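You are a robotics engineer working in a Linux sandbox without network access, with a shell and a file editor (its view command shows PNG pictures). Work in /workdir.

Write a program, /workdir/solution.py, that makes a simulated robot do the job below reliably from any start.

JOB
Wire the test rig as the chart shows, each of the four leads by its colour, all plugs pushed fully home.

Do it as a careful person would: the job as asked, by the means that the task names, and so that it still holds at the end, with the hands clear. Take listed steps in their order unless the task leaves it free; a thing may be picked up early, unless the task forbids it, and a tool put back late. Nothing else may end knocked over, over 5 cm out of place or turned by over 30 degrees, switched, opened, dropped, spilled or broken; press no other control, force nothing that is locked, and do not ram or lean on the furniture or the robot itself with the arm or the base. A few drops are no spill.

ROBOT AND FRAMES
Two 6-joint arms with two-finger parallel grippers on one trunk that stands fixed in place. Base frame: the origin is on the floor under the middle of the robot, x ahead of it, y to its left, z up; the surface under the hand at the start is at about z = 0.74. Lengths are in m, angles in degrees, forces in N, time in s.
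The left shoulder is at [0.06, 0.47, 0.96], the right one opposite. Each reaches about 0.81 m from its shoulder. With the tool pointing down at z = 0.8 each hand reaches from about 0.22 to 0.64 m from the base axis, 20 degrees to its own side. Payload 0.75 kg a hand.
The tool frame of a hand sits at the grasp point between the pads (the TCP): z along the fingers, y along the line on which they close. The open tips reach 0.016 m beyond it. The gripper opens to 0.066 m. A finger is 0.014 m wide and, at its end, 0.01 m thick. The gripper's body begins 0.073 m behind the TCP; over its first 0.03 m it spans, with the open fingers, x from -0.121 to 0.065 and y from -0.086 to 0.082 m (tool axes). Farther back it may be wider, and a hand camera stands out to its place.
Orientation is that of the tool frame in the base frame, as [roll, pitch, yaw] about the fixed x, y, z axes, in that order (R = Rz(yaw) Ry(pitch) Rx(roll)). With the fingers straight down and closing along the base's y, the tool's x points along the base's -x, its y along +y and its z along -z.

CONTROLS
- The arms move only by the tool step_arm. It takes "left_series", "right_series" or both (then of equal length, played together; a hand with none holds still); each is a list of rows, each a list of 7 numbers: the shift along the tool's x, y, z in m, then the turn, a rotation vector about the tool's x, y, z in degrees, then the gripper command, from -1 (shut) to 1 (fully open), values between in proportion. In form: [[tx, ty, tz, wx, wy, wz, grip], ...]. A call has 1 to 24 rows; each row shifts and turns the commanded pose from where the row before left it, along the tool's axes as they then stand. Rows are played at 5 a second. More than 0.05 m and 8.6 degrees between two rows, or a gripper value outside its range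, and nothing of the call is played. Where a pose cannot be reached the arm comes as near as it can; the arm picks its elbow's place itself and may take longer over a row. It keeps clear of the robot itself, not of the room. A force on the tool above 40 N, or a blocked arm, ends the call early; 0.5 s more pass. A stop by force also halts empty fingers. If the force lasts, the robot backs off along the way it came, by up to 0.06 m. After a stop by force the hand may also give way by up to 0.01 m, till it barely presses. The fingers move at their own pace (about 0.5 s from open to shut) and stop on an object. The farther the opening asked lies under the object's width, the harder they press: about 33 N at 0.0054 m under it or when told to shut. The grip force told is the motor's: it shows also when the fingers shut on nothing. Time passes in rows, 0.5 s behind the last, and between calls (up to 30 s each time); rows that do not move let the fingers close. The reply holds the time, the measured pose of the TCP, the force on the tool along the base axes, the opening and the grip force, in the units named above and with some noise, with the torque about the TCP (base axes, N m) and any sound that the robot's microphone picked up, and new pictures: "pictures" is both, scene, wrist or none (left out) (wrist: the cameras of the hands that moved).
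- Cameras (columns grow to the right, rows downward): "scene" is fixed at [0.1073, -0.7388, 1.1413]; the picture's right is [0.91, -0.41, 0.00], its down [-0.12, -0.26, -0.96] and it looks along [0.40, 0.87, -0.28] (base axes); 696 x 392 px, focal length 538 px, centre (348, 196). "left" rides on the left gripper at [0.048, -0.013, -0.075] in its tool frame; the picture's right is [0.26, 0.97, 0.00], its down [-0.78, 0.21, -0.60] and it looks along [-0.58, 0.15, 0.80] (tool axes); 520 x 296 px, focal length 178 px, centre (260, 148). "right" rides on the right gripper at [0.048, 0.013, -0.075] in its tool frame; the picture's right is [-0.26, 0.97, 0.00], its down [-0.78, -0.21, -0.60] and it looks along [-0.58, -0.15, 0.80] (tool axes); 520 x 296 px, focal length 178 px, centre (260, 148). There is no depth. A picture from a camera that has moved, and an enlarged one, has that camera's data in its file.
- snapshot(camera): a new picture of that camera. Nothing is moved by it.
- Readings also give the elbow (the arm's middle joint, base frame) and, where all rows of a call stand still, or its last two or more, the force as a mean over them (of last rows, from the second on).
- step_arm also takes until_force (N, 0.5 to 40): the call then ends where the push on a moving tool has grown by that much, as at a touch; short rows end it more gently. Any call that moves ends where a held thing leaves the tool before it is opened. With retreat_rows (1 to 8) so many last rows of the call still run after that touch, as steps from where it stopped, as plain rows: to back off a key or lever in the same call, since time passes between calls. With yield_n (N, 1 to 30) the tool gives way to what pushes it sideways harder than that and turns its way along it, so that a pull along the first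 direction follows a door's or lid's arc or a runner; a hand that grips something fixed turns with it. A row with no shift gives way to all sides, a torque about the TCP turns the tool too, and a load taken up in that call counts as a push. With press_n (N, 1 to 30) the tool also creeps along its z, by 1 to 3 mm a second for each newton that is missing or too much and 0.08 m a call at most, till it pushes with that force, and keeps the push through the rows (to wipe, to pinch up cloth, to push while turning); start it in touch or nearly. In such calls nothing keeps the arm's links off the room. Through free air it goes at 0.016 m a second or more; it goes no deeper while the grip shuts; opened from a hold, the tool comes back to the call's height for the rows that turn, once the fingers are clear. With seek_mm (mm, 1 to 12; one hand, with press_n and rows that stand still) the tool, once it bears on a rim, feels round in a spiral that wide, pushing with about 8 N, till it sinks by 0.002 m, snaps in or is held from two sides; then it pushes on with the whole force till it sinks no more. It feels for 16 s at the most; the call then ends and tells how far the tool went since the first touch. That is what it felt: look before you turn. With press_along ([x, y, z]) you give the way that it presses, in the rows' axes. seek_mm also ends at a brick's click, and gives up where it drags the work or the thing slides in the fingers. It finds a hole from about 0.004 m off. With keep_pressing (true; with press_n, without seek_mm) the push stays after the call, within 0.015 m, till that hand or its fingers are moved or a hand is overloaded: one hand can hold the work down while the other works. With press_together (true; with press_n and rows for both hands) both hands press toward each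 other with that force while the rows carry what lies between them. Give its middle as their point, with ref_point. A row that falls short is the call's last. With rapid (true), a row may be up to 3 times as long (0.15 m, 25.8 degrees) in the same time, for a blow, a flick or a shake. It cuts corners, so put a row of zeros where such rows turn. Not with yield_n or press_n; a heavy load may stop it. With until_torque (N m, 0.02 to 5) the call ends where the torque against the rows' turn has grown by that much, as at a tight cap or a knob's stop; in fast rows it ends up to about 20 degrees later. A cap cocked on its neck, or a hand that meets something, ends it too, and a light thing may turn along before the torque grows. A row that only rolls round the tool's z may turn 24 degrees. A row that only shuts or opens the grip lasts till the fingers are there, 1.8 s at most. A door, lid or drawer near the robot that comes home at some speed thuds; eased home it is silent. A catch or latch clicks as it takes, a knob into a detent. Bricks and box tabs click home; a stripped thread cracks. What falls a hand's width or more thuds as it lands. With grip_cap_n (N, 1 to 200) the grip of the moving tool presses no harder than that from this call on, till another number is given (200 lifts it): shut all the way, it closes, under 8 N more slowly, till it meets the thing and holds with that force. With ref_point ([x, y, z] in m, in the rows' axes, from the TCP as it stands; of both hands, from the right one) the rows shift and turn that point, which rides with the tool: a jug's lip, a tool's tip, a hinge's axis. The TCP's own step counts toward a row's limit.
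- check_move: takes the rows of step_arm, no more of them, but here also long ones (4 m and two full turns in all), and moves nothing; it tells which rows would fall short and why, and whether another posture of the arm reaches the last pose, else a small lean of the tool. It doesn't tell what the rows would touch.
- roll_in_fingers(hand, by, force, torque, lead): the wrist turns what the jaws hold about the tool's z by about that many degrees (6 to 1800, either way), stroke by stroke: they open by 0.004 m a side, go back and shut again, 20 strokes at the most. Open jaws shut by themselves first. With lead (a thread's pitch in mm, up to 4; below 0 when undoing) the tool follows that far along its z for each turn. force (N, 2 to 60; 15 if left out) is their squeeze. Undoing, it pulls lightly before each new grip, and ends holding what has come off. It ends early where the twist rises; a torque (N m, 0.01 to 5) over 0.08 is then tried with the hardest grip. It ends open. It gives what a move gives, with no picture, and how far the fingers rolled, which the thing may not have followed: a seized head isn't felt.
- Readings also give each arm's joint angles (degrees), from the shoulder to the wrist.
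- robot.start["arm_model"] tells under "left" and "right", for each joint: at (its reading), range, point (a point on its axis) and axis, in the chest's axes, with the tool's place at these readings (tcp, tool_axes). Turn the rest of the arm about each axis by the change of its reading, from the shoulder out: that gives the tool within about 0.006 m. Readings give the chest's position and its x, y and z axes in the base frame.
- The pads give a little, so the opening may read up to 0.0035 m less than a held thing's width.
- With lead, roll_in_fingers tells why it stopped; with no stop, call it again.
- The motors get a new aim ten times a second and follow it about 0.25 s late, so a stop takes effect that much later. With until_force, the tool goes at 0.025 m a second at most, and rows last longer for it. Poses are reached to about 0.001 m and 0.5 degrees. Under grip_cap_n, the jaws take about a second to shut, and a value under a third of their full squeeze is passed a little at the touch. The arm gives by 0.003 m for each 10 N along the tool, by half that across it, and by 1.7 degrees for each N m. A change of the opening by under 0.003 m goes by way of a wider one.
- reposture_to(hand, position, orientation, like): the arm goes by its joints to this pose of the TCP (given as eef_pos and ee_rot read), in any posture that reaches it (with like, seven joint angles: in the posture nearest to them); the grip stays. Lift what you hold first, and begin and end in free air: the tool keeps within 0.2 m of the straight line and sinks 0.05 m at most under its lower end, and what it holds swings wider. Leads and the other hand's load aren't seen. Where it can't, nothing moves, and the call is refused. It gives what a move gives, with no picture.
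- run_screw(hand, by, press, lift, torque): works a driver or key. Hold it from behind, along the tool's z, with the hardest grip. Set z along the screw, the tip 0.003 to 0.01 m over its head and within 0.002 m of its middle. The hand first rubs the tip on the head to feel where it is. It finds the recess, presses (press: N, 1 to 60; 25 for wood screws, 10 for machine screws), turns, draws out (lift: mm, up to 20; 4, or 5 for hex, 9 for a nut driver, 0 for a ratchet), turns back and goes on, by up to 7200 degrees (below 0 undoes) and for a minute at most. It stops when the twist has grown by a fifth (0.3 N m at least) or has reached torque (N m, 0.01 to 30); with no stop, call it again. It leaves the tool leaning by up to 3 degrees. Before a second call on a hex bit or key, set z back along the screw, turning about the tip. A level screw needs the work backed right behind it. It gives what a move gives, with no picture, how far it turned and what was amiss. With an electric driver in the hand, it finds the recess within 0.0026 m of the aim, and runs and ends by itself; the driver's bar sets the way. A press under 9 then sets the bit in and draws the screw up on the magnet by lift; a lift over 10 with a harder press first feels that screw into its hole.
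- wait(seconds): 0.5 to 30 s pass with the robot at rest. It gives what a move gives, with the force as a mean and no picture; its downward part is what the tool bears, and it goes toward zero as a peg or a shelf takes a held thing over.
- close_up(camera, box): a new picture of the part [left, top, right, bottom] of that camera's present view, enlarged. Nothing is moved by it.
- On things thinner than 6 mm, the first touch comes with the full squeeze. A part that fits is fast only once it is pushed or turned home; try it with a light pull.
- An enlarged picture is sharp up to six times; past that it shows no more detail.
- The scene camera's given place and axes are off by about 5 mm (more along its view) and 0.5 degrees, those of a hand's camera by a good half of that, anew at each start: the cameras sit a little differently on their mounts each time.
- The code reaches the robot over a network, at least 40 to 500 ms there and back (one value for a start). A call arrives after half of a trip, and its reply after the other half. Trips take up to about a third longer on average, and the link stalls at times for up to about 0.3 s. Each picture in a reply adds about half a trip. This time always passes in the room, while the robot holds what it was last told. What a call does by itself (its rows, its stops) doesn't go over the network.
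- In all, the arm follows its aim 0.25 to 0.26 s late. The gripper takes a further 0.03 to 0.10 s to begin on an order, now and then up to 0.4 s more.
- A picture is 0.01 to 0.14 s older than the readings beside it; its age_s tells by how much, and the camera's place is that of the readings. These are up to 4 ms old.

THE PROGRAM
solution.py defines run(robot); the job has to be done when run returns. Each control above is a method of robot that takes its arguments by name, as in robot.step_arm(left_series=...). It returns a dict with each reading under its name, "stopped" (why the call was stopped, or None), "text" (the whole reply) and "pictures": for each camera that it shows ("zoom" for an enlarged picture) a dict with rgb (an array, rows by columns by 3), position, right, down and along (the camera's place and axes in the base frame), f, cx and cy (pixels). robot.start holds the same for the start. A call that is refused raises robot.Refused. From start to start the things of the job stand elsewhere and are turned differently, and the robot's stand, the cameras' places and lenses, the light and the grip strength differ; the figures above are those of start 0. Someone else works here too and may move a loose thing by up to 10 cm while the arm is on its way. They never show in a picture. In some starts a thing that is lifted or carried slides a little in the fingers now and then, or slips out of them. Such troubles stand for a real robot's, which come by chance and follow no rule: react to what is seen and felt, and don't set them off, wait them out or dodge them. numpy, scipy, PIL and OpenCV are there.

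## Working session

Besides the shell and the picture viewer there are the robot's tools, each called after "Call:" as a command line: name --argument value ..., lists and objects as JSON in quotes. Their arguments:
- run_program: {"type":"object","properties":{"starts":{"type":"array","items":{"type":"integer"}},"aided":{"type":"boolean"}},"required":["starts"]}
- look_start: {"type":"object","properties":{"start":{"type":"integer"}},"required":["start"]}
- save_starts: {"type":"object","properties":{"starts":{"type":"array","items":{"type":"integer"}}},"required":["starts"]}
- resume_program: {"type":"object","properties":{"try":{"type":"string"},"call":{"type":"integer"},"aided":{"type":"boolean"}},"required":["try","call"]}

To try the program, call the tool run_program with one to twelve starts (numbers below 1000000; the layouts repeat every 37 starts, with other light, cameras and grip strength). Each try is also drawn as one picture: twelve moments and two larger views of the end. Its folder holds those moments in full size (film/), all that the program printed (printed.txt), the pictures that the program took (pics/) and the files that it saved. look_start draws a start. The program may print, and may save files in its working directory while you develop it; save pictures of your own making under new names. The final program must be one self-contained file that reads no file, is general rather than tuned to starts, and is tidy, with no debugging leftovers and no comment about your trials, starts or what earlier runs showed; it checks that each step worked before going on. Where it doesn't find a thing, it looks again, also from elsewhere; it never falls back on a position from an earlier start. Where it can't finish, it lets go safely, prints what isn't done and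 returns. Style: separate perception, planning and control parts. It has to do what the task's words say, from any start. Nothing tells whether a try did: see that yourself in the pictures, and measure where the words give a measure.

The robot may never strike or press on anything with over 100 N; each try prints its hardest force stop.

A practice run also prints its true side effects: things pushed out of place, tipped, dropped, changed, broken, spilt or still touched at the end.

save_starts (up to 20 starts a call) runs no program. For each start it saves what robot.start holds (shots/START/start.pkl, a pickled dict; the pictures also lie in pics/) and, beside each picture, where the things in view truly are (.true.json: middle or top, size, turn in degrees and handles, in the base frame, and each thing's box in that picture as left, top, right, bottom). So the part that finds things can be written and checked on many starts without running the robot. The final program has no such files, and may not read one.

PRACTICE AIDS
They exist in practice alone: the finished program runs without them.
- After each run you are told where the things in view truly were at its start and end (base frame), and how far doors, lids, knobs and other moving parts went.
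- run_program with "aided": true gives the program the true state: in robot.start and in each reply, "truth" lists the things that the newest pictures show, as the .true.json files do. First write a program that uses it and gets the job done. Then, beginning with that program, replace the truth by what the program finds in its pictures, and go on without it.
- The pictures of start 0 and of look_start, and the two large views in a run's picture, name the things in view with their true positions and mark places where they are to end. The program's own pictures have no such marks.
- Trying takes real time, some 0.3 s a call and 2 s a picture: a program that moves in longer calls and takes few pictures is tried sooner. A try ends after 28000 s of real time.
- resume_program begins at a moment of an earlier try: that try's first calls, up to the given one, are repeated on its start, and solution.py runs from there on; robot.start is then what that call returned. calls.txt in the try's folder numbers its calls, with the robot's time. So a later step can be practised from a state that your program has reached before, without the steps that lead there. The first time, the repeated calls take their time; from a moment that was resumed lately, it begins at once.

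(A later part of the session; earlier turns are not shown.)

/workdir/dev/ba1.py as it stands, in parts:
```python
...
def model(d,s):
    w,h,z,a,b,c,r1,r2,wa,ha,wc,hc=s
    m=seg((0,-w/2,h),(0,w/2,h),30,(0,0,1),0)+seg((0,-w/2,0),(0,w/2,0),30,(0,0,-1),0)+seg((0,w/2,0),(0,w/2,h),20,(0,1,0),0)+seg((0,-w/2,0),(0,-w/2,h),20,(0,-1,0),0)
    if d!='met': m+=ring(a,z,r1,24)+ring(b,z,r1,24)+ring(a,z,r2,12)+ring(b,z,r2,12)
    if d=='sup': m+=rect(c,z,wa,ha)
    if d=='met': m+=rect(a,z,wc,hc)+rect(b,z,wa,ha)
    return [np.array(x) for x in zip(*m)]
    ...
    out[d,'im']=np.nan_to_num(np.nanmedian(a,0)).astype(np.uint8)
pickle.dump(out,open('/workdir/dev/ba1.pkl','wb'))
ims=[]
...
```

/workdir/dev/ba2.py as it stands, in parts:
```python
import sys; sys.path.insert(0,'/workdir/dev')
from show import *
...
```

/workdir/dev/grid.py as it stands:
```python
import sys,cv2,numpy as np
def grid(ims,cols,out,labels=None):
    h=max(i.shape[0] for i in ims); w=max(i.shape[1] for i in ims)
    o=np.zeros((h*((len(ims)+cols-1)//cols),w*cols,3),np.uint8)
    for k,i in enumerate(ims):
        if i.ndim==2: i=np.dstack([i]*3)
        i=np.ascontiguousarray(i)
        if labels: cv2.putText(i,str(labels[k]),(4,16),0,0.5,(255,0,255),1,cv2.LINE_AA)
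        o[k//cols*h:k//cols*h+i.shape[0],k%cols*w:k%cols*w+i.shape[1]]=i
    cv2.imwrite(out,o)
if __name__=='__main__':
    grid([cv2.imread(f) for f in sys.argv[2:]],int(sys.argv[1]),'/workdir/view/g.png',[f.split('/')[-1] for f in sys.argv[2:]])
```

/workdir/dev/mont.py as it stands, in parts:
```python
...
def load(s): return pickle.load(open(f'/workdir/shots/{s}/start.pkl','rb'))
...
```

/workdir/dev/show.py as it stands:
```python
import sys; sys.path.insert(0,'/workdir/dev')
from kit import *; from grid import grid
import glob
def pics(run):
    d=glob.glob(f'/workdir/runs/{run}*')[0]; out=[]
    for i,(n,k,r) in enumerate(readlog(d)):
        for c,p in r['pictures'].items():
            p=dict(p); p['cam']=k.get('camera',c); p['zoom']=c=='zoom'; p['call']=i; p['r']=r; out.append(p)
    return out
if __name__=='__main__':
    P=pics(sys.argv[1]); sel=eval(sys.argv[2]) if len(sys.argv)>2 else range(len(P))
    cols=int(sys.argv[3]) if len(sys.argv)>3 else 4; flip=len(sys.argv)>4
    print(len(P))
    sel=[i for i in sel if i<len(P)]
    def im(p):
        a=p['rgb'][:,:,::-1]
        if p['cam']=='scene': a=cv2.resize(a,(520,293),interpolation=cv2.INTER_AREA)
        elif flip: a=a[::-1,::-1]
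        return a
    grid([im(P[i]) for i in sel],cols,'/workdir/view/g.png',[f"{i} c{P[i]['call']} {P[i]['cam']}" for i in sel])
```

View /workdir/view/g.png

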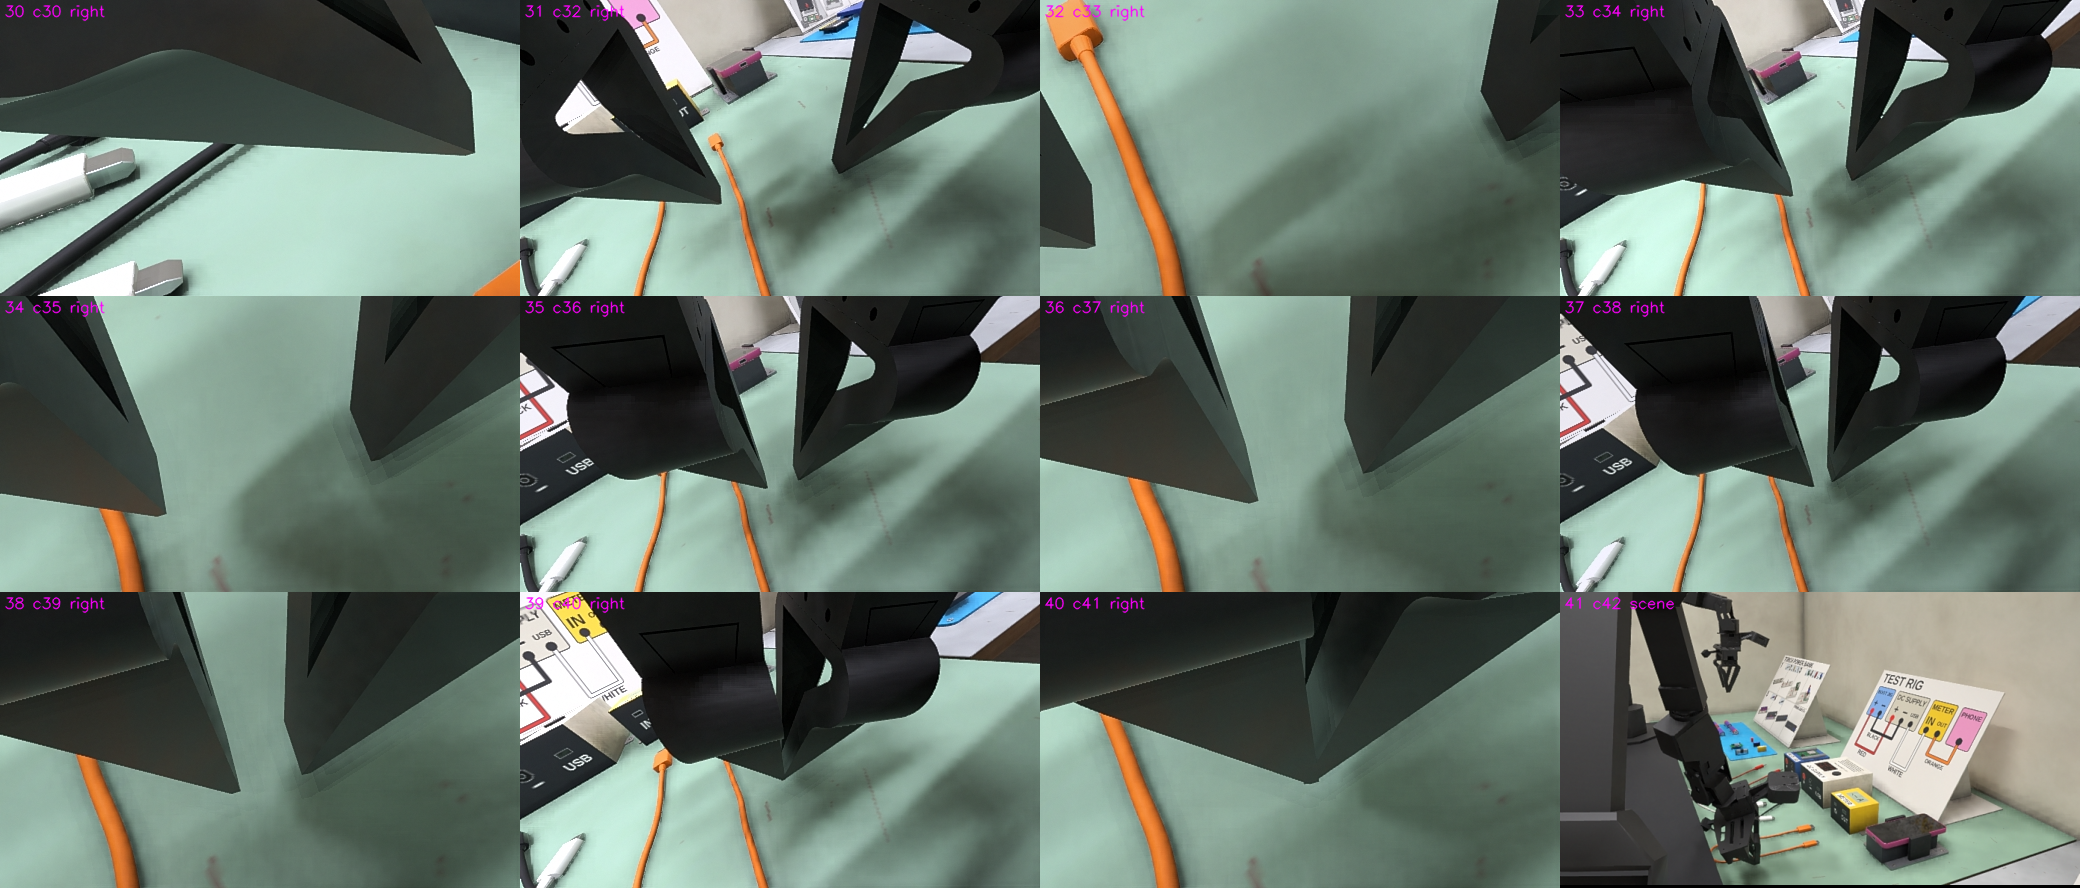

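```bash
cd /workdir; cat > /tmp/a.py <<'E'
import sys; sys.path.insert(0,'/workdir/dev')
from show import *
B=pickle.load(open('dev/ba1.pkl','rb'))
ims=[]
for d in('jig','sup','met'):
    im=cv2.resize(B[d,'im'],None,fx=2,fy=2,interpolation=cv2.INTER_CUBIC)
    for y in range(-70,71,5):
        x=int((70-y)*10); cv2.putText(im,str(y),(x+1,555),0,.4,(0,255,255),1)
        for z in range(0,71,5): cv2.circle(im,(x,int((70-z)*10)),1,(0,0,255),-1)
    for z in range(0,71,5): cv2.putText(im,str(z),(2,int((70-z)*10)),0,.4,(0,0,255),1)
    ims.append(im[380:560])
    g=B[d,'im'][...,1].astype(float)
    for z in (23.8,26.5,21):
        row=g[int((70-z)*5)-1:int((70-z)*5)+2].mean(0); m=row>110; e=np.flatnonzero(np.diff(m.astype(int))); print(d,z,np.round(70-(e+1)*.2,1))
    for y in {'jig':(20,-20,23),'sup':(44,4,47,-30,-41,-49),'met':(25.5,-11,-21,-29.5,-32)}[d]:
        col=g[:,int((70-y)*5)-1:int((70-y)*5)+2].mean(1); m=col>110; e=np.flatnonzero(np.diff(m.astype(int))); z=np.round(70-(e+1)*.2,1); print('  y',y,z[(z>15)&(z<31)])
grid(ims,1,'view/g.png')
E
python /tmp/a.py; sed -n 1,60p dev/ba2.py
```

```text
jig 23.8 [ 42.   24.4  16.2 -15.  -25.4 -42.  -53. ]
jig 26.5 [ 42.2  21.2  19.2 -42.2 -54.8]
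jig 21 [ 42.   21.2  19.2 -42.  -56.2]
  y 20 [29.  20.2]
  y -20 [25.  22.6]
  y 23 [25.6 23.6]
sup 23.8 [ 67.   66.8  66.2  65.2  65.   48.   39.8   9.   -1.2 -26.8 -28.8 -32.8 -34.8 -38.  -43.2 -45.  -52.4]
sup 26.5 [ 65.4  65.   44.8  43.  -26.8 -28.8 -32.8 -34.8 -36.2 -38.4 -41.4 -43.4 -45.  -47.  -50.2 -52.4 -65.6 -66. ]
sup 21 [ 67.8  67.6  65.2  44.8  43.  -27.2 -30.8 -31.2 -34.2 -36.2 -43.6 -45.  -52.8]
  y 44 [28.8 20.2]
  y 4 [25.  22.6]
  y 47 [25.4 23.4]
  y -30 [21.  19.2]
  y -41 [28.6 26.8 24.8 22.8 21.2 19.4]
  y -49 [28.6 26.8 25.  23.4 21.  19.4]
met 23.8 [ 65.6  63.4  62.8  47.6  46.4  42.   26.2  24.   22.4  20.4  19.2  17.2  16.   14.   -6.6  -8.6 -13.6 -15.6 -16.8 -18.8 -22.8 -24.8 -28.4 -30.6 -41.8 -51.2 -55.  -57. ]
met 26.5 [ 63.8  42.   26.2  24.   22.4  18.8  16.   14.   -7.2 -10.  -12.2 -15.  -16.8 -18.8 -22.8 -24.8 -28.4 -30.6 -41.8 -52. ]
met 21 [ 67.   42.   26.2  24.   22.4  20.4  17.6  14.   -7.2 -10.  -12.2 -14.8 -17.2 -19.8 -21.8 -24.4 -28.6 -30.6 -41.8 -54.4 -59.4 -60.  -61.  -62.6 -63.4 -63.8]
  y 25.5 [28.6 18.8]
  y -11 [28.4 26.8 20.6 19. ]
  y -21 [20.6 19. ]
  y -29.5 [28.2 19.2]
  y -32 [28.2 26.6]
import sys; sys.path.insert(0,'/workdir/dev')
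from show import *
from scipy.optimize import least_squares
P5=pics('005');P4=pics('004')
V=[(P5[4],1.00386,dict(s=(725,125),sl=(636,225),sr=(857,149),bl=(675,253),br=(834,199))),
(P5[6],1.00386,dict(s=(1804,162),sr=(1886,142),br=(1889,196))),
(P5[8],1.00386,dict(s=(733,445),sl=(671,492),sr=(879,485),bl=(688,531),br=(840,529))),
(P5[10],1.00386,dict(s=(1782,500),sl=(1697,529),sr=(1881,467),bl=(1731,558),br=(1862,516))),
(P5[12],1.00386,dict(s=(701,698),sl=(605,829),sr=(850,744),bl=(651,853),br=(820,792))),
(P4[24],1,dict(s=(890,77),sl=(803,167),sr=(981,107),bl=(843,187),br=(968,148))),
(P4[28],1,dict(s=(893,397),sl=(818,453),sr=(1001,440),bl=(847,478),br=(972,471))),
(P4[42],1,dict(s=(1654,1309),sr=(1752,1443),kr=(1995,1372),br=(1698,1436),bl=(1616,1364)))]
def uv(p,k,q):
    x,y=(q[0]*k)%520+.5,(q[1]*k)%296+.5
    return np.array([x,y])*696/520 if p['cam']=='scene' else np.array([520-x,296-y])
def pts(s):
    z,sx,sy,hx,hy,hz,kx=s
    return dict(s=(0,0,z),sl=(sx,sy,.004),sr=(sx,-sy,.004),kr=(kx,-sy,.004),bl=(hx,hy,hz),br=(hx,-hy,hz))
def cam(x,k):
    C=campose(V[k][0]); e=x[10+6*k:16+6*k]; return T(rv(e[3:])@C[:3,:3],C[:3,3]+e[:3])
def res(x):
    D=T(rv([0,0,x[9]]),[x[7],x[8],0.74]); p=pts(x[:7]); r=[]
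    for k,(pic,sc_,L) in enumerate(V):
        C=inv(D)@cam(x,k); e=x[10+6*k:16+6*k]; sc=pic['cam']=='scene'
        for n,q in L.items(): r+=list(proj(pic,p[n],C)-uv(pic,sc_,q))
        r+=list((e[:3]-([-.003,0,0.002] if sc else [-.006,.002,0]))/.003)+list((e[3:]-np.radians([0,.2,-.4] if sc else [2,0,1]))/(0.003 if sc else 0.02))
    return np.r_[r,(x[0]-.04)*1e4]
x=np.r_[.04,.015,.038,.003,.026,.003,.11,.46,-.22,0,np.zeros(6*len(V))]
s=least_squares(res,x,x_scale=.01,loss='soft_l1'); x=s.x; print(np.round(s.fun,1)); print(x[:7]*1000,x[7:9],np.degrees(x[9]))
Cs=[inv(T(rv([0,0,x[9]]),[x[7],x[8],0.74]))@cam(x,k) for k in range(len(V))]
pickle.dump([(v[0],C) for v,C in zip(V,Cs)],open('/workdir/dev/ba2.pkl','wb'))
def rect(p,C,fn,a,b):
    aa,bb=np.meshgrid(a,b); q=(proj(p,fn(aa,bb)/1000,C)-.5).astype(np.float32)
    im=np.ascontiguousarray(cv2.remap(p['rgb'],q[...,0],q[...,1],cv2.INTER_CUBIC)[:,:,::-1])
    for v in range(-130,131,10):
        i=np.argmin(abs(a-v)); j=np.argmin(abs(b-v))
        if 0<i<len(a)-1: cv2.line(im,(i,0),(i,999),(0,200,200),1); cv2.putText(im,str(v),(i+1,im.shape[0]-4),0,.4,(0,0,255),1)
        if 0<j<len(b)-1: cv2.line(im,(0,j),(999,j),(0,200,200),1); cv2.putText(im,str(v),(1,j-2),0,.4,(0,0,255),1)
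    return im
ims=[rect(V[k][0],Cs[k],lambda y,z:np.dstack([0*y,y,z]),np.arange(50,-50,-.15),np.arange(55,-8,-.15)) for k in(0,2,4)]
ims+=[rect(V[k][0],Cs[k],lambda y,x:np.dstack([x,y,0*x+44.5]),np.arange(50,-50,-.15),np.arange(55,-8,-.15)) for k in(0,3,2)]
ims+=[rect(V[k][0],Cs[k],lambda y,x:np.dstack([x,y,0*x+3]),np.arange(50,-50,-.15),np.arange(55,-8,-.15)) for k in(0,4)]
ims+=[rect(V[7][0],Cs[7],lambda x,y:np.dstack([x,y,0*x+44.5]),np.arange(-10,135,.22),np.arange(45,-45,-.22))]
grid(ims,3,'/workdir/view/g.png')
```

View /workdir/view/g.png

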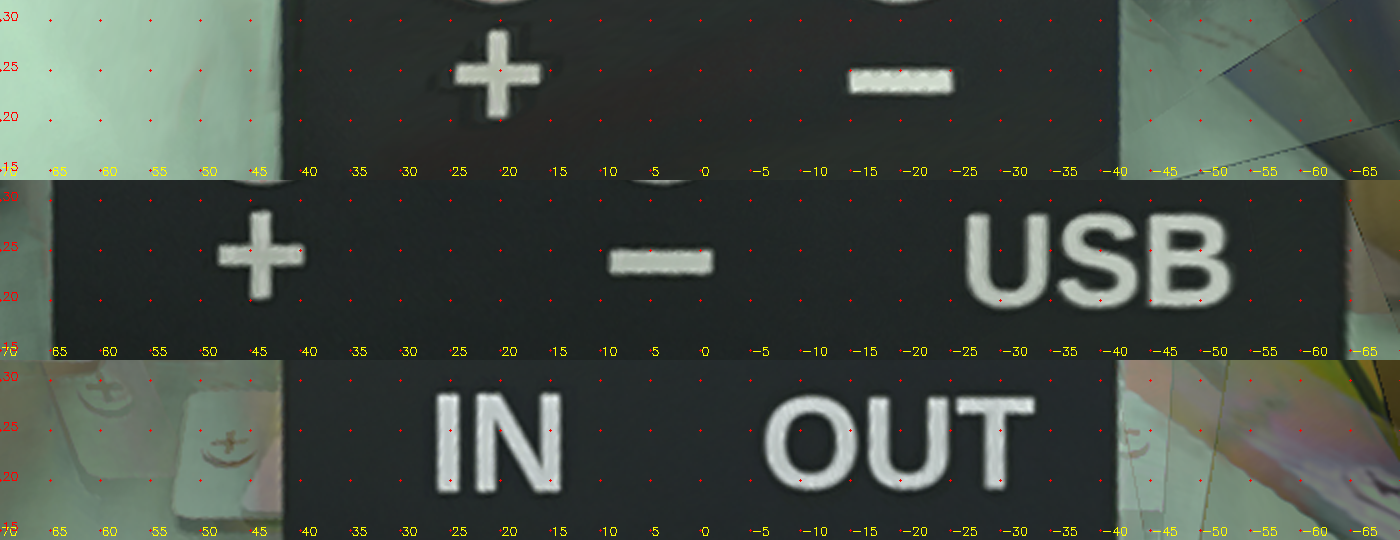

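```bash
mkdir -p /workdir/dev/src; cd /workdir/dev/src; cat > a_geometry.py <<'E'
"""Wire the test rig: pick up each plug, steer it to its socket by sight and push it home.

Parts: geometry, models of the things, perception, planning, control, and the job itself.
Lengths are in metres and angles in radians unless a name or comment says otherwise.
"""
from collections import namedtuple

import cv2
import numpy as np
from scipy.spatial.transform import Rotation

MM = 1e-3
DEG = np.pi / 180
HANDS = ("left", "right")


# ======================================================================================
# Geometry
# ======================================================================================

def turn(vector):
    """Rotation matrix of a rotation vector."""
    return cv2.Rodrigues(np.array(vector, float))[0]


def turn_vector(matrix):
    return Rotation.from_matrix(matrix[:3, :3]).as_rotvec()


def frame(position=(0, 0, 0), rotation=np.eye(3)):
    pose = np.eye(4)
    pose[:3, :3], pose[:3, 3] = rotation, position
    return pose


def inverse(pose):
    return frame(-pose[:3, :3].T @ pose[:3, 3], pose[:3, :3].T)


def carry(pose, points):
    """Points given in a frame, expressed in that frame's parent."""
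    return np.asarray(points) @ pose[:3, :3].T + pose[:3, 3]


def nudge(step):
    """Frame of a six-vector: shift, then rotation vector."""
    return frame(step[:3], turn(step[3:]))


def gap(target, pose):
    """Six-vector from a pose to a target, along the parent's axes."""
    return np.r_[target[:3, 3] - pose[:3, 3], turn_vector(target[:3, :3] @ pose[:3, :3].T)]


def moved(pose, step):
    """A pose shifted and turned about its own origin, along the parent's axes."""
    step = np.r_[step, 0, 0, 0]
    return frame(pose[:3, 3] + step[:3], turn(step[3:6]) @ pose[:3, :3])


def flat(x, y, z, yaw):
    return frame((x, y, z), turn((0, 0, yaw)))


def heading(pose):
    return np.arctan2(pose[1, 0], pose[0, 0])


def wrap(angle):
    return (angle + np.pi) % (2 * np.pi) - np.pi


def unit(vectors):
    return vectors / (np.linalg.norm(vectors, axis=-1, keepdims=True) + 1e-12)


def spread(mm, degrees):
    """Six-vector of standard deviations."""
    return np.r_[np.broadcast_to(mm, 3) * MM, np.broadcast_to(degrees, 3) * DEG]


def grid(*axes):
    return np.stack(np.meshgrid(*axes, indexing="ij"), -1).reshape(-1, len(axes))
E
cat > b_models.py <<'E'
# ======================================================================================
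# Models of the things (sizes in mm)
# ======================================================================================

# The rig's frame lies on the bench under the middle of the supply's front: x into the
# devices, y to the left, z up. A plug's frame lies in its shoulder, x along its nose.
BENCH_Z = 0.74
SOCKET_Z = 40
Device = namedtuple("Device", "y width height depth")
DEVICES = {"jig": Device(147, 84, 56, 99), "supply": Device(0, 130, 66, 127),
           "meter": Device(-147, 84, 56, 65), "phone": Device(-274, 64, 45, 139)}
Socket = namedtuple("Socket", "device y kind")
SOCKETS = {"BOOT JIG +": Socket("jig", 20, "banana"), "BOOT JIG -": Socket("jig", -20, "banana"),
           "DC SUPPLY +": Socket("supply", 44, "banana"), "DC SUPPLY -": Socket("supply", 4, "banana"),
           "DC SUPPLY USB": Socket("supply", -40, "wide"), "METER IN": Socket("meter", 20, "narrow"),
           "METER OUT": Socket("meter", -20, "wide"), "PHONE PORT": Socket("phone", 0, "narrow")}
CHART = {"red": ("BOOT JIG +", "DC SUPPLY +"), "black": ("BOOT JIG -", "DC SUPPLY -"),
         "white": ("DC SUPPLY USB", "METER IN"), "orange": ("METER OUT", "PHONE PORT")}

# Printed strokes under a socket, by the last word of its name: y0, z0, y1, z1.
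STROKES = {
    "+": [(0, 20.5, 0, 23), (0, 26, 0, 28.5), (1.5, 24.5, 4, 24.5), (-1.5, 24.5, -4, 24.5)],
    "-": [(-4.8, 23.8, 4.8, 23.8)],
    "USB": [(12.2, 22, 12.2, 28), (6.2, 22, 6.2, 28), (-6, 20, -6, 28), (10.3, 20.1, 8.1, 20.1),
            (1.5, 27.7, -1.5, 27.7), (1.5, 20.2, -1.5, 20.2), (-7.5, 27.7, -10, 27.7), (-7.5, 20.2, -10, 20.2)],
    "IN": [(5.1, 19.5, 5.1, 28), (1.4, 19.5, 1.4, 24), (-5, 23.5, -5, 28), (0.2, 27, -3.8, 20.5)],
    "OUT": [(12.4, 22, 12.4, 25.5), (5.4, 22, 5.4, 25.5), (2.2, 22, 2.2, 28), (-3.8, 22, -3.8, 26),
            (-9.5, 19.5, -9.5, 26), (10, 27.6, 8, 27.6), (10, 19.8, 8, 19.8), (0.3, 19.8, -1.9, 19.8),
            (-6.5, 27.4, -8, 27.4), (-11, 27.4, -13, 27.4)],
    "PORT": []}
OUTLINES = {"wide": (14.0, 6.35), "narrow": (10.2, 4.35)}
RING_RADII = (7.7, 2.8)

Shape = namedtuple("Shape", "length width height nose nose_width nose_height")
SHAPES = {"wide": Shape(26, 16, 8, 9, 12, 4.5), "narrow": Shape(24, 12, 6.5, 6.5, 8.3, 2.5),
          "banana": Shape(28, 10, 10, 15, 4, 4)}
SLEEVE = 8

# Marks are points on edges and printed lines. Across an edge the colour, weighted by
# `tint`, rises toward `side`; a line of the given `width` stands out by that colour.
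Marks = namedtuple("Marks", "point along side tint width")
BRIGHT = (0.3, 0.35, 0.35)


def pick(marks, chosen):
    return Marks(*(column[chosen] for column in marks))


def joined(parts):
    return Marks(*(np.concatenate(column) for column in zip(*parts)))


def edge(start, end, side, tint=BRIGHT, width=0.0, pitch=3.0):
    start, end = np.array(start, float), np.array(end, float)
    count = max(2, int(np.linalg.norm(end - start) / pitch))
    share = (np.arange(count)[:, None] + 0.5) / count
    return Marks((start + share * (end - start)) * MM,
                 *(np.tile(np.array(v, float), (count, 1)) for v in (unit(end - start), side, tint)),
                 np.full(count, width * MM))


def stroke(y0, z0, y1, z1, width):
    return edge((0, y0, z0), (0, y1, z1), unit(np.array([0, z0 - z1, y1 - y0], float)), width=width, pitch=1.5)


def socket_pose(name):
    socket = SOCKETS[name]
    return frame(np.array([0, DEVICES[socket.device].y + socket.y, SOCKET_Z]) * MM)


def socket_marks(name):
    y, kind = socket_pose(name)[1, 3] / MM, SOCKETS[name].kind
    parts = [stroke(y + y0, z0, y + y1, z1, 2.1) for y0, z0, y1, z1 in STROKES[name.split()[-1]]]
    if kind == "banana":
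        for radius in RING_RADII:
            ends = np.linspace(0, 2 * np.pi, int(3 + 2 * radius))
            ys, zs = y + 1.01 * radius * np.cos(ends), SOCKET_Z + 1.01 * radius * np.sin(ends)
            parts += [stroke(ys[i], zs[i], ys[i + 1], zs[i + 1], 0.8) for i in range(len(ends) - 1)]
    else:
        w, h = np.array(OUTLINES[kind]) / 2
        for sign in (-1, 1):
            parts.append(stroke(y - w + 1, SOCKET_Z + sign * h, y + w - 1, SOCKET_Z + sign * h, 0.8))
            parts.append(stroke(y + sign * w, SOCKET_Z - h + 1, y + sign * w, SOCKET_Z + h - 1, 0.8))
    return parts


def device_marks(name):
    y, width, height, _ = DEVICES[name]
    if name == "phone":
        pink = (-0.8, 0.8, 0)
        parts = [edge((0, y - 25, 44.6), (0, y + 25, 44.6), (0, 0, 1), pink),
                 edge((0, y - 25, 35.6), (0, y + 25, 35.6), (0, 0, -1), pink),
                 edge((2, y - 25, 3), (2, y + 25, 3), (0, 0, -1))]
        for sign in (-1, 1):
            parts += [edge((2, y + sign * 25.7, 4), (2, y + sign * 25.7, 30), (0, sign, 0)),
                      edge((8, y + sign * 28, 0), (8, y + sign * 45, 0), (0, 0, -1), (-0.5, 1, 0))]
        return parts
    tint = {"jig": (0, 0.3, 0.7), "supply": BRIGHT, "meter": (0.4, 0.6, 0)}[name]
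    left, right = y + width / 2, y - width / 2
    return [edge((0, left, height), (0, right, height), (0, 0, 1), tint),
            edge((0, left, 0), (0, right, 0), (0, 0, -1)),
            edge((0, left, 0), (0, left, height), (0, 1, 0), tint),
            edge((0, right, 0), (0, right, height), (0, -1, 0), tint)]


def rig_marks(devices=tuple(DEVICES)):
    return joined([part for name in devices for part in device_marks(name)]
                  + [part for name, socket in SOCKETS.items() if socket.device in devices
                     for part in socket_marks(name)])


RIG_MARKS = rig_marks()
E
cat > c_fit.py <<'E'
# ======================================================================================
# Perception: pictures, and fitting a model's edges to them
# ======================================================================================

class Picture:
    """A colour-balanced picture. Points are given in the camera's frame."""

    def __init__(self, data, gains=1.0):
        self.rgb = (np.asarray(data["rgb"], np.float32) * gains).astype(np.float32)
        self.focal, self.centre = data["f"], np.array([data["cx"], data["cy"]])
        self.given_pose = frame(data["position"], np.array([data["right"], data["down"], data["along"]]).T)
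        self.size = np.array(self.rgb.shape[1::-1])
        self.hidden = np.zeros(self.rgb.shape[:2], np.float32)

    def project(self, points):
        return points[..., :2] / np.maximum(points[..., 2:], 1e-3) * self.focal + self.centre

    def outline(self, points):
        return cv2.convexHull(np.round(self.project(points).clip(-9999, 9999) - 0.5).astype(np.int32))

    def hide(self, solids, margin):
        """Set aside what lies behind these convex solids."""
        self.hidden[:] = 0
        for corners in solids:
            outline = self.outline(corners)
            cv2.fillConvexPoly(self.hidden, outline, 1)
            cv2.polylines(self.hidden, [outline], True, 1, max(1, int(2 * margin * self.focal)))

    def shows(self, pixels):
        return sample(self.hidden, pixels, 1) < 0.01


def sample(image, pixels, outside=0):
    """Bilinear values of an image at pixel places of any shape."""
    places = np.asarray(pixels, np.float32).reshape(-1, 2) - 0.5
    count = len(places)
    places = np.concatenate([places, np.zeros((1024 - count % 1024, 2), np.float32)]).reshape(-1, 1024, 2)
    values = cv2.remap(image, places, None, cv2.INTER_LINEAR, borderValue=(outside,) * 4)
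    return values.reshape(-1, *image.shape[2:])[:count].reshape(pixels.shape[:-1] + image.shape[2:])


def mark_pixels(picture, pose, marks):
    """Pixel, unit normal and half width in the picture of each mark of a model at `pose`."""
    pixels = picture.project(carry(pose, marks.point))
    along = unit(picture.project(carry(pose, marks.point + 1e-5 * marks.along)) - pixels)
    normal = along[:, ::-1] * (1, -1)
    scale = ((picture.project(carry(pose, marks.point + 1e-5 * marks.side)) - pixels) * normal).sum(1) / 1e-5
    return pixels, normal * np.where(scale < 0, -1, 1)[:, None], np.abs(scale) * marks.width / 2


def find_marks(picture, pose, marks, reach):
    """Search across each mark for its edge. Returns the marks in view, their pixels, normals and weights."""
    pixels, normal, half = mark_pixels(picture, pose, marks)
    seen = picture.shows(pixels + 2 * normal) & picture.shows(pixels - 2 * normal)
    seen &= (marks.width == 0) | (half > 0.15)
    marks, pixels, normal, half = pick(marks, seen), pixels[seen], normal[seen], np.maximum(half[seen], 1)
    step = max(0.5, reach / 16)
    offsets = np.arange(-reach - step, reach + 1.5 * step, step)
    smooth = cv2.GaussianBlur(picture.rgb, (0, 0), 0.6)
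    along = normal[:, None, ::-1] * (1, -1)

    def colour(shift):
        places = pixels[:, None] + (offsets + shift)[..., None] * normal[:, None]
        return sum(sample(smooth, places + k * along, np.nan) for k in (-1, 0, 1)) / 3

    def rise(shift):
        return ((colour(shift + 1) - colour(shift - 1)) * marks.tint[:, None]).sum(-1)

    up, down = rise(-half[:, None]), -rise(half[:, None])
    response = np.where(marks.width[:, None] > 0, up + down - 0.6 * np.abs(up - down), rise(0))
    response = np.nan_to_num(response) * picture.shows(pixels[:, None] + offsets[:, None] * normal[:, None])
    inner = response[:, 1:-1]
    peaks = np.where((inner >= response[:, :-2]) & (inner > response[:, 2:]), inner.clip(0), 0)
    best = (np.sqrt(peaks) * (1 - 0.5 * (offsets[1:-1] / reach) ** 2)).argmax(1)
    rows = np.arange(len(best))
    before, top, after = (response[rows, best + k] for k in range(3))
    offset = offsets[best + 1] + step * np.clip(0.5 * (before - after) / (before - 2 * top + after - 1e-6), -1, 1)
    return marks, pixels + offset[:, None] * normal, normal, np.clip((peaks[rows, best] - 4) / 12, 0, 1)


Fit = namedtuple("Fit", "pose share count covariance")


def fit_pose(pictures, model, pivot, guess, sigma, reaches, start=None):
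    """Pose of a model in the camera's frame, from pictures that were taken in one place.

    The model may differ from `guess` by shifts and turns of about `sigma` in the frame
    `pivot`. `model(picture, pose)` gives its marks, `reaches` the search widths as angles.
    """
    base = inverse(pivot) @ guess
    change = np.eye(4) if start is None else inverse(pivot) @ start @ inverse(base)
    prior = np.diag(sigma ** -2.0)
    for reach in reaches:
        found = []
        for picture in pictures:
            pose, pixels = pivot @ change @ base, max(2.0, reach * picture.focal)
            found.append((picture, pixels, *find_marks(picture, pose, model(picture, pose), pixels)))
        for _ in range(4):
            matrix, vector = prior.copy(), -prior @ gap(change, np.eye(4))
            matched = count = 0
            for picture, pixels, marks, target, normal, weight in found:
                local = carry(change @ base, marks.point)
                points = carry(pivot, local)
                miss = ((target - picture.project(points)) * normal).sum(1)
                slope = np.c_[normal, -(normal * points[:, :2]).sum(1) / points[:, 2]]
                slope = slope * picture.focal / points[:, 2:] @ pivot[:3, :3]
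                rows = np.c_[slope, np.cross(local - change[:3, 3], slope)]
                noise = 0.8 + picture.focal / 500
                trust = weight / (1 + (miss / (0.3 * pixels)) ** 2) ** 2 / max(noise, 0.5 * pixels) ** 2
                matrix += rows.T * trust @ rows
                vector += rows.T * trust @ miss
                matched += ((np.abs(miss) < 0.8 * noise) & (weight > 0.2)).sum()
                count += len(miss)
            change = moved(change, np.linalg.solve(matrix, vector))
    return Fit(pivot @ change @ base, matched / max(count, 1), matched, np.linalg.inv(matrix))


def edge_scores(picture, poses, marks, blur):
    """How well the step edges among the marks agree with the picture, for each of many poses."""
    marks = pick(marks, marks.width == 0)
    smooth = cv2.GaussianBlur(picture.rgb, (0, 0), blur)
    normal = mark_pixels(picture, poses[len(poses) // 2], marks)[1] * 1.5 * blur
    scores = []
    for chunk in np.array_split(poses, 1 + len(poses) // 400):
        pixels = picture.project(marks.point @ chunk[:, :3, :3].transpose(0, 2, 1) + chunk[:, None, :3, 3])
        inner, outer = ((sample(smooth, pixels + sign * normal, np.nan) * marks.tint).sum(-1) for sign in (-1, 1))
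        contrast = np.nan_to_num((outer - inner) / (np.abs(outer) + np.abs(inner) + 30)).clip(-0.35, 0.35)
        scores.append((contrast * picture.shows(pixels)).mean(1) / 0.35)
    return np.concatenate(scores)


def find_rig(picture):
    """The rig's pose in the base frame from the scene camera, or None."""
    camera = inverse(picture.given_pose)
    places = grid(np.arange(0.36, 0.68, 0.005), np.arange(-0.2, 0.42, 0.008), np.arange(-8, 9, 4) * DEG)
    poses = np.array([camera @ flat(x, y, BENCH_Z, yaw) for x, y, yaw in places])
    guess = poses[edge_scores(picture, poses, pick(RIG_MARKS, slice(0, None, 3)), 2.0).argmax()]
    fit = fit_pose([picture], lambda *_: RIG_MARKS, guess, guess, spread((15, 15, 6), (0.5, 0.5, 4)),
                   (0.012, 0.008, 0.005, 0.003))
    rig = picture.given_pose @ fit.pose
    return flat(rig[0, 3], rig[1, 3], BENCH_Z, heading(rig)) if fit.share > 0.3 else None
E
cat > ../build.py <<'E'
import glob
def build():
    s='\n\n'.join(open(f).read() for f in sorted(glob.glob('/workdir/dev/src/[a-z]_*.py')))
    open('/workdir/dev/sol.py','w').write(s)
if __name__=='__main__': build()
E
cat > ../viz.py <<'E'
import sys; sys.path.insert(0,'/workdir/dev')
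import numpy as np, cv2, pickle
import sol as S
from grid import grid as tile
def draw(pic,items=(),k=2,flip=True,gam=.7,hid=True):
    a=(255*(pic.rgb.clip(0,255)/255)**gam).astype(np.uint8)[:,:,::-1]
    a=cv2.resize(a,None,fx=k,fy=k,interpolation=cv2.INTER_CUBIC)
    if hid:
        m=cv2.resize(pic.hidden,a.shape[1::-1])>.5
        cs,_=cv2.findContours(m.astype(np.uint8),cv2.RETR_LIST,cv2.CHAIN_APPROX_SIMPLE); cv2.drawContours(a,cs,-1,(255,128,0),1)
    for pose,pts,col in items:
        pts=pts.point if hasattr(pts,'point') else pts
        for u in pic.project(S.carry(pose,pts)):
            if np.abs(u).max()<5000: cv2.circle(a,tuple(np.round((u*k-.5)*8).astype(int).tolist()),6,col,-1,cv2.LINE_AA,3)
    return np.ascontiguousarray(a[::-1,::-1]) if flip else a
def load(s): return pickle.load(open(f'/workdir/shots/{s}/start.pkl','rb'))
E
cd /workdir; python dev/build.py; cat > /tmp/a.py <<'E'
import sys,time; sys.path.insert(0,'/workdir/dev')
from viz import *
np.set_printoptions(precision=1,suppress=True,linewidth=170)
ims=[]
for s in range(37):
    p=S.Picture(load(s)['pictures']['scene']); t=time.time(); rig=S.find_rig(p)
    if rig is None: print(s,None); continue
    g=S.inverse(p.given_pose)@rig
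    f=S.fit_pose([p],lambda *_:S.RIG_MARKS,g,g,S.spread((15,15,8),(.5,.5,4)),(.016,.01,.005,.003))
    o=[]
    for d in S.DEVICES:
        m=S.rig_marks((d,)); ff=S.fit_pose([p],lambda *_:m,f.pose,f.pose,S.spread((5,5,.01),.001),(.006,.004,.003)); o.append((S.inverse(f.pose)@ff.pose)[:2,3]*1e3)
    print(s,rig[:2,3]*1e3,round(S.heading(rig)/S.DEG,1),round(f.share,2),round(time.time()-t,1),np.ravel(o))
    if s in(0,8,29,33): ims.append(draw(p,[(f.pose,S.RIG_MARKS,(0,0,255))],flip=False)[340:,400:1300])
tile(ims,2,'view/g.png')
E
python /tmp/a.py
```

```text
0 [449.5  68.5] 0.2 0.87 1.3 [ 0.2  0.1 -0.2 -0.1  0.4  0.7 -0.3 -1.5]
1 [512.2  -1.2] 0.2 0.89 1.3 [ 0.  -0.2  0.   0.1 -0.1  0.6 -0.9 -0.7]
2 [509.4 112.2] -0.3 0.85 1.4 [ 0.  -0.3 -0.2  0.3  0.3  0.6 -0.1 -0.8]
3 [522.4 169.6] 0.0 0.91 1.4 [ 0.2  0.3 -0.2  0.2  0.3  0.1 -1.  -3.5]
4 [515.2  93.2] -0.5 0.9 1.3 [-0.1  0.3  0.  -0.1  0.2 -1.3 -0.4 -1.5]
5 [455.2 209.2] -0.9 0.94 1.3 [ 0.   0.3 -0.2 -0.   0.2  0.1 -1.  -2.2]
6 [502.  121.2] 0.1 0.88 1.4 [ 0.3  1.5 -0.1  0.   0.  -0.3 -0.9 -2. ]
7 [505.1 157.7] 0.4 0.89 1.3 [ 0.2 -0.6 -0.2  0.8 -0.  -0.5 -0.7 -1.3]
8 [457.7  55.7] -0.3 0.89 1.8 [ 0.1 -0.2 -0.   0.3 -0.  -0.1 -0.9 -1.3]
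9 [510.3 103.7] -0.1 0.88 1.3 [ 0.1 -0.3 -0.1  0.4 -0.   0.1 -0.5 -1.8]
10 [506.4 161.9] -0.0 0.91 1.4 [ 0.1 -0.3 -0.   0.4 -0.1  0.6 -1.1 -1.2]
11 [509.7 112.6] -0.3 0.92 1.7 [ 0.  -0.3 -0.   0.5 -0.1  0.3 -1.1 -1.6]
12 [510.6  94.2] -0.1 0.89 1.6 [-0.   0.1  0.  -0.   0.  -0.2 -0.9 -1.1]
13 [456.3  50.3] 0.1 0.91 1.3 [ 0.3 -0.6 -0.2  0.5 -0.   0.1 -0.7 -2.6]
14 [510.6 152.9] -0.3 0.9 1.4 [-0.1  0.1  0.   0.   0.1 -0.5 -0.8 -1.4]
15 [503.5   6.2] -0.2 0.85 1.3 [-0.  -0.8 -0.1 -0.1  0.4  0.9 -0.4 -0.4]
16 [490.8 112.4] 0.4 0.84 1.3 [ 0.2  0.1 -0.2 -0.2  0.4  0.7 -0.3 -0.4]
17 [515.7 100.4] 0.1 0.88 1.5 [-0.   0.4  0.  -0.3  0.1 -1.6  0.3 -0.2]
18 [504.8  54.1] -0.3 0.92 1.2 [ 0.1 -0.4 -0.   0.4 -0.1  0.4 -1.1 -1.5]
19 [554.2 202.4] -0.1 0.92 1.6 [-0.   0.  -0.   0.2  0.1 -0.3 -0.6 -1.1]
20 [502.8   6.2] -0.5 0.84 1.4 [ 0.1  0.3 -0.1 -0.1  0.4  0.5 -0.2 -1. ]
21 [559. 210.] 0.2 0.92 1.9 [ 0.1 -0.3 -0.1  0.5 -0.   0.1  0.  -0.8]
22 [516.6 172.3] 0.8 0.92 1.6 [-0.  -0.2  0.   0.1 -0.   0.3 -1.  -1.2]
23 [503.4 219.1] 0.6 0.92 1.4 [ 0.  -0.2 -0.   0.5 -0.1  0.1 -1.4 -1.4]
24 [500.8 116.7] 0.2 0.84 1.2 [ 0.2 -0.1 -0.2  0.3  0.4  0.8 -0.2 -1. ]
25 [510.6 107.7] -0.8 0.88 1.3 [ 0.3  0.5 -0.3 -0.1  0.3  0.5 -0.1 -0.6]
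26 [456.2   3.1] 0.1 0.92 1.3 [ 0.  -0.  -0.   0.1 -0.  -0.4 -0.3 -0.6]
27 [544.6 169.4] 0.1 0.93 1.3 [ 0.4  0.7 -0.1 -0.   0.1  0.2 -1.1 -1.8]
28 [502.6 110.4] 0.0 0.9 1.1 [-0.  -0.2 -0.1  0.5  0.1 -0.4 -0.9 -1.2]
29 [550.4 155.6] -0.4 0.89 1.4 [ 0.1 -0.  -0.2 -0.2  0.4  0.6 -0.3 -0.6]
30 [511.5 198. ] 0.4 0.91 1.4 [ 0.1 -0.4 -0.   0.5 -0.1  0.4 -1.5 -1.2]
31 [456.8  10.7] -0.1 0.83 1.2 [ 0.1 -0.4 -0.2 -0.2  0.4  0.9 -0.2 -0.4]
32 [562.2 198.9] -0.4 0.92 1.3 [-0.1 -0.1 -0.   0.3  0.1 -0.6 -0.9 -1.9]
33 [509.7  94.2] -0.3 0.85 1.1 [ 0.1  0.2 -0.1 -0.   0.1 -0.4 -0.1 -0.9]
34 [510.7 112.9] 0.2 0.9 1.2 [ 0.  -0.2 -0.   0.4  0.1 -0.3 -1.2 -1. ]
35 [502.3 110.6] -0.1 0.85 1.1 [ 0.2  0.6 -0.2  0.4  0.3  0.3 -0.4 -2. ]
36 [505.6 105.7] 0.2 0.92 1.2 [-0.  -0.2  0.   0.4  0.  -0.3 -0.9 -1.6]
```

View /workdir/view/g.png

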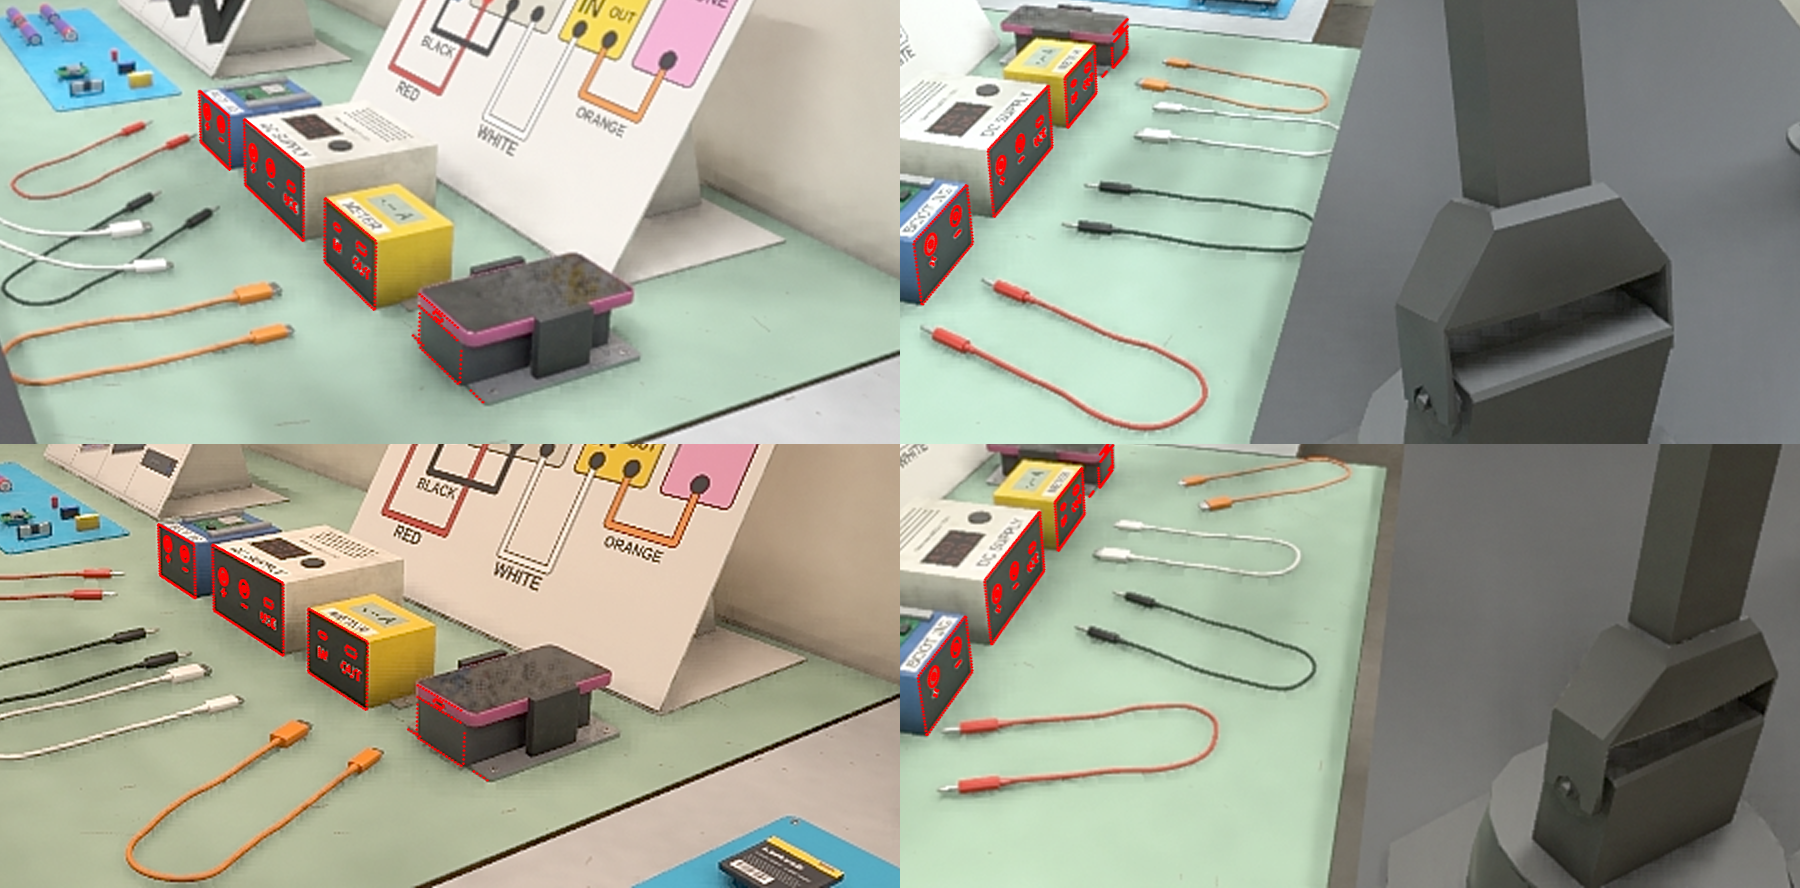

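```bash
cd /workdir; cat > dev/fing3.py <<'E'
import sys,time; sys.path.insert(0,'/workdir/dev')
from viz import *; from show import pics
from scipy.optimize import least_squares
np.set_printoptions(precision=1,suppress=True,linewidth=170)
P=pics('005'); C=np.array([[-0.2556,-0.7758,-0.5768,0.048-.004],[0.9668,-0.2051,-0.1526,0.013-.001],[0,-0.5967,0.8025,-0.075],[0,0,0,1]]); Ci=S.inverse(C)
V=[]
for i in range(29,41):
    w=P[i-(i+1)%2]['r']['right_gripper_width']; p=S.Picture(P[i]); g=cv2.GaussianBlur(p.rgb.max(2),(0,0),.6)
    m=(g<82).astype(np.uint8); m=cv2.morphologyEx(m,cv2.MORPH_OPEN,np.ones((2,2)))
    cs,_=cv2.findContours(m,cv2.RETR_EXTERNAL,cv2.CHAIN_APPROX_NONE); c=np.concatenate([c[:,0] for c in cs if len(c)>200])
    c=c[(c[:,0]>1)&(c[:,0]<517)&(c[:,1]>1)&(c[:,1]<293)][::3]
    # subpixel
    gx,gy=cv2.Sobel(g,5,1,0),cv2.Sobel(g,5,0,1); n=S.unit(np.c_[gx[c[:,1],c[:,0]],gy[c[:,1],c[:,0]]]); d=np.arange(-4,4.1,.25)
    pr=S.sample(g,c[:,None]+.5+d[:,None]*n[:,None]); dd=pr[:,8:]-pr[:,:-8]; j=dd.argmax(1); ok=dd.max(1)>25
    V.append((p,w,(c+.5+d[4:-4][j][:,None]*n)[ok]))
def hulls(x):
    xf,xr,zt,ut,b1,b2,u3,x3,u4,x4,z4,xc,zc,r,u0,u1,xt,ub,xb=x
    A=np.array([(xf,0,zt),(xr,0,zt),(xf,ut,zt),(xr,ut,zt),(b1,0,-60),(b2,0,-60),(x3,u3,-60),(x4,u4,z4)])
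    a=np.radians([-90,-60,-30,0,30,60,90])
    B=np.array([(xc+r*np.cos(t),u,zc+r*np.sin(t)) for t in a for u in(u0,u1)]+[(xt,u,-70) for u in(u0,ub)]+[(xb,u,z) for u in(u0,u1) for z in (-70,-45)])
    return A,B
def sd(poly,q):
    e=np.roll(poly,-1,0)-poly; n=S.unit(e[:,::-1]*(1,-1)); n*=np.sign(((poly-poly.mean(0))*n).sum(1))[:,None]
    return ((q[:,None]-poly)*n).sum(-1).max(1)
def polys(p,w,x):
    for H in hulls(x):
        for s in(-1,1):
            u=p.project(S.carry(Ci,(H*(1,s,1)+(0,s*w*500,0))/1000)); yield u[cv2.convexHull(u.astype(np.float32),returnPoints=False)[:,0]]
x0=np.array([-5,5,16.5,1.5,-21,17,25,-21,28,12,-35,15,-35,9,3,28,15,28,0.])
def res(x): return np.concatenate([np.min([sd(o,q) for o in polys(p,w,x)],0)/(1 if p.focal>300 else 1.5) for p,w,q in V]+[(x-x0)*.1])
x=x0
for f in(15,6,2,1): x=least_squares(res,x,loss='cauchy',f_scale=f,max_nfev=30,diff_step=1e-3).x
print(x); print(hulls(x))
ims=[]
for p,w,q in V:
    a=draw(p,k=1,flip=False,gam=.5)
    for o in polys(p,w,x): cv2.polylines(a,[np.round(o-.5).astype(np.int32)],True,(0,0,255),1)
    ims.append(a[::-1,::-1])
tile(ims,4,'view/g.png')
E
python dev/fing3.py
```

```text
[ -2.4   1.5  27.7   0.  -16.7 -16.6   1.  -12.4  20.8  15.8 -31.4  11.2 -45.6  10.3   7.6  32.3  20.6  20.3  -5.6]
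(array([[ -2.4,   0. ,  27.7],
       [  1.5,   0. ,  27.7],
       [ -2.4,   0. ,  27.7],
       [  1.5,   0. ,  27.7],
       [-16.7,   0. , -60. ],
       [-16.6,   0. , -60. ],
       [-12.4,   1. , -60. ],
       [ 15.8,  20.8, -31.4]]), array([[ 11.2,   7.6, -55.9],
       [ 11.2,  32.3, -55.9],
       [ 16.4,   7.6, -54.5],
       [ 16.4,  32.3, -54.5],
       [ 20.1,   7.6, -50.8],
       [ 20.1,  32.3, -50.8],
       [ 21.5,   7.6, -45.6],
       [ 21.5,  32.3, -45.6],
       [ 20.1,   7.6, -40.5],
       [ 20.1,  32.3, -40.5],
       [ 16.4,   7.6, -36.7],
       [ 16.4,  32.3, -36.7],
       [ 11.2,   7.6, -35.3],
       [ 11.2,  32.3, -35.3],
       [ 20.6,   7.6, -70. ],
       [ 20.6,  20.3, -70. ],
       [ -5.6,   7.6, -70. ],
       [ -5.6,   7.6, -45. ],
       [ -5.6,  32.3, -70. ],
       [ -5.6,  32.3, -45. ]]))
```

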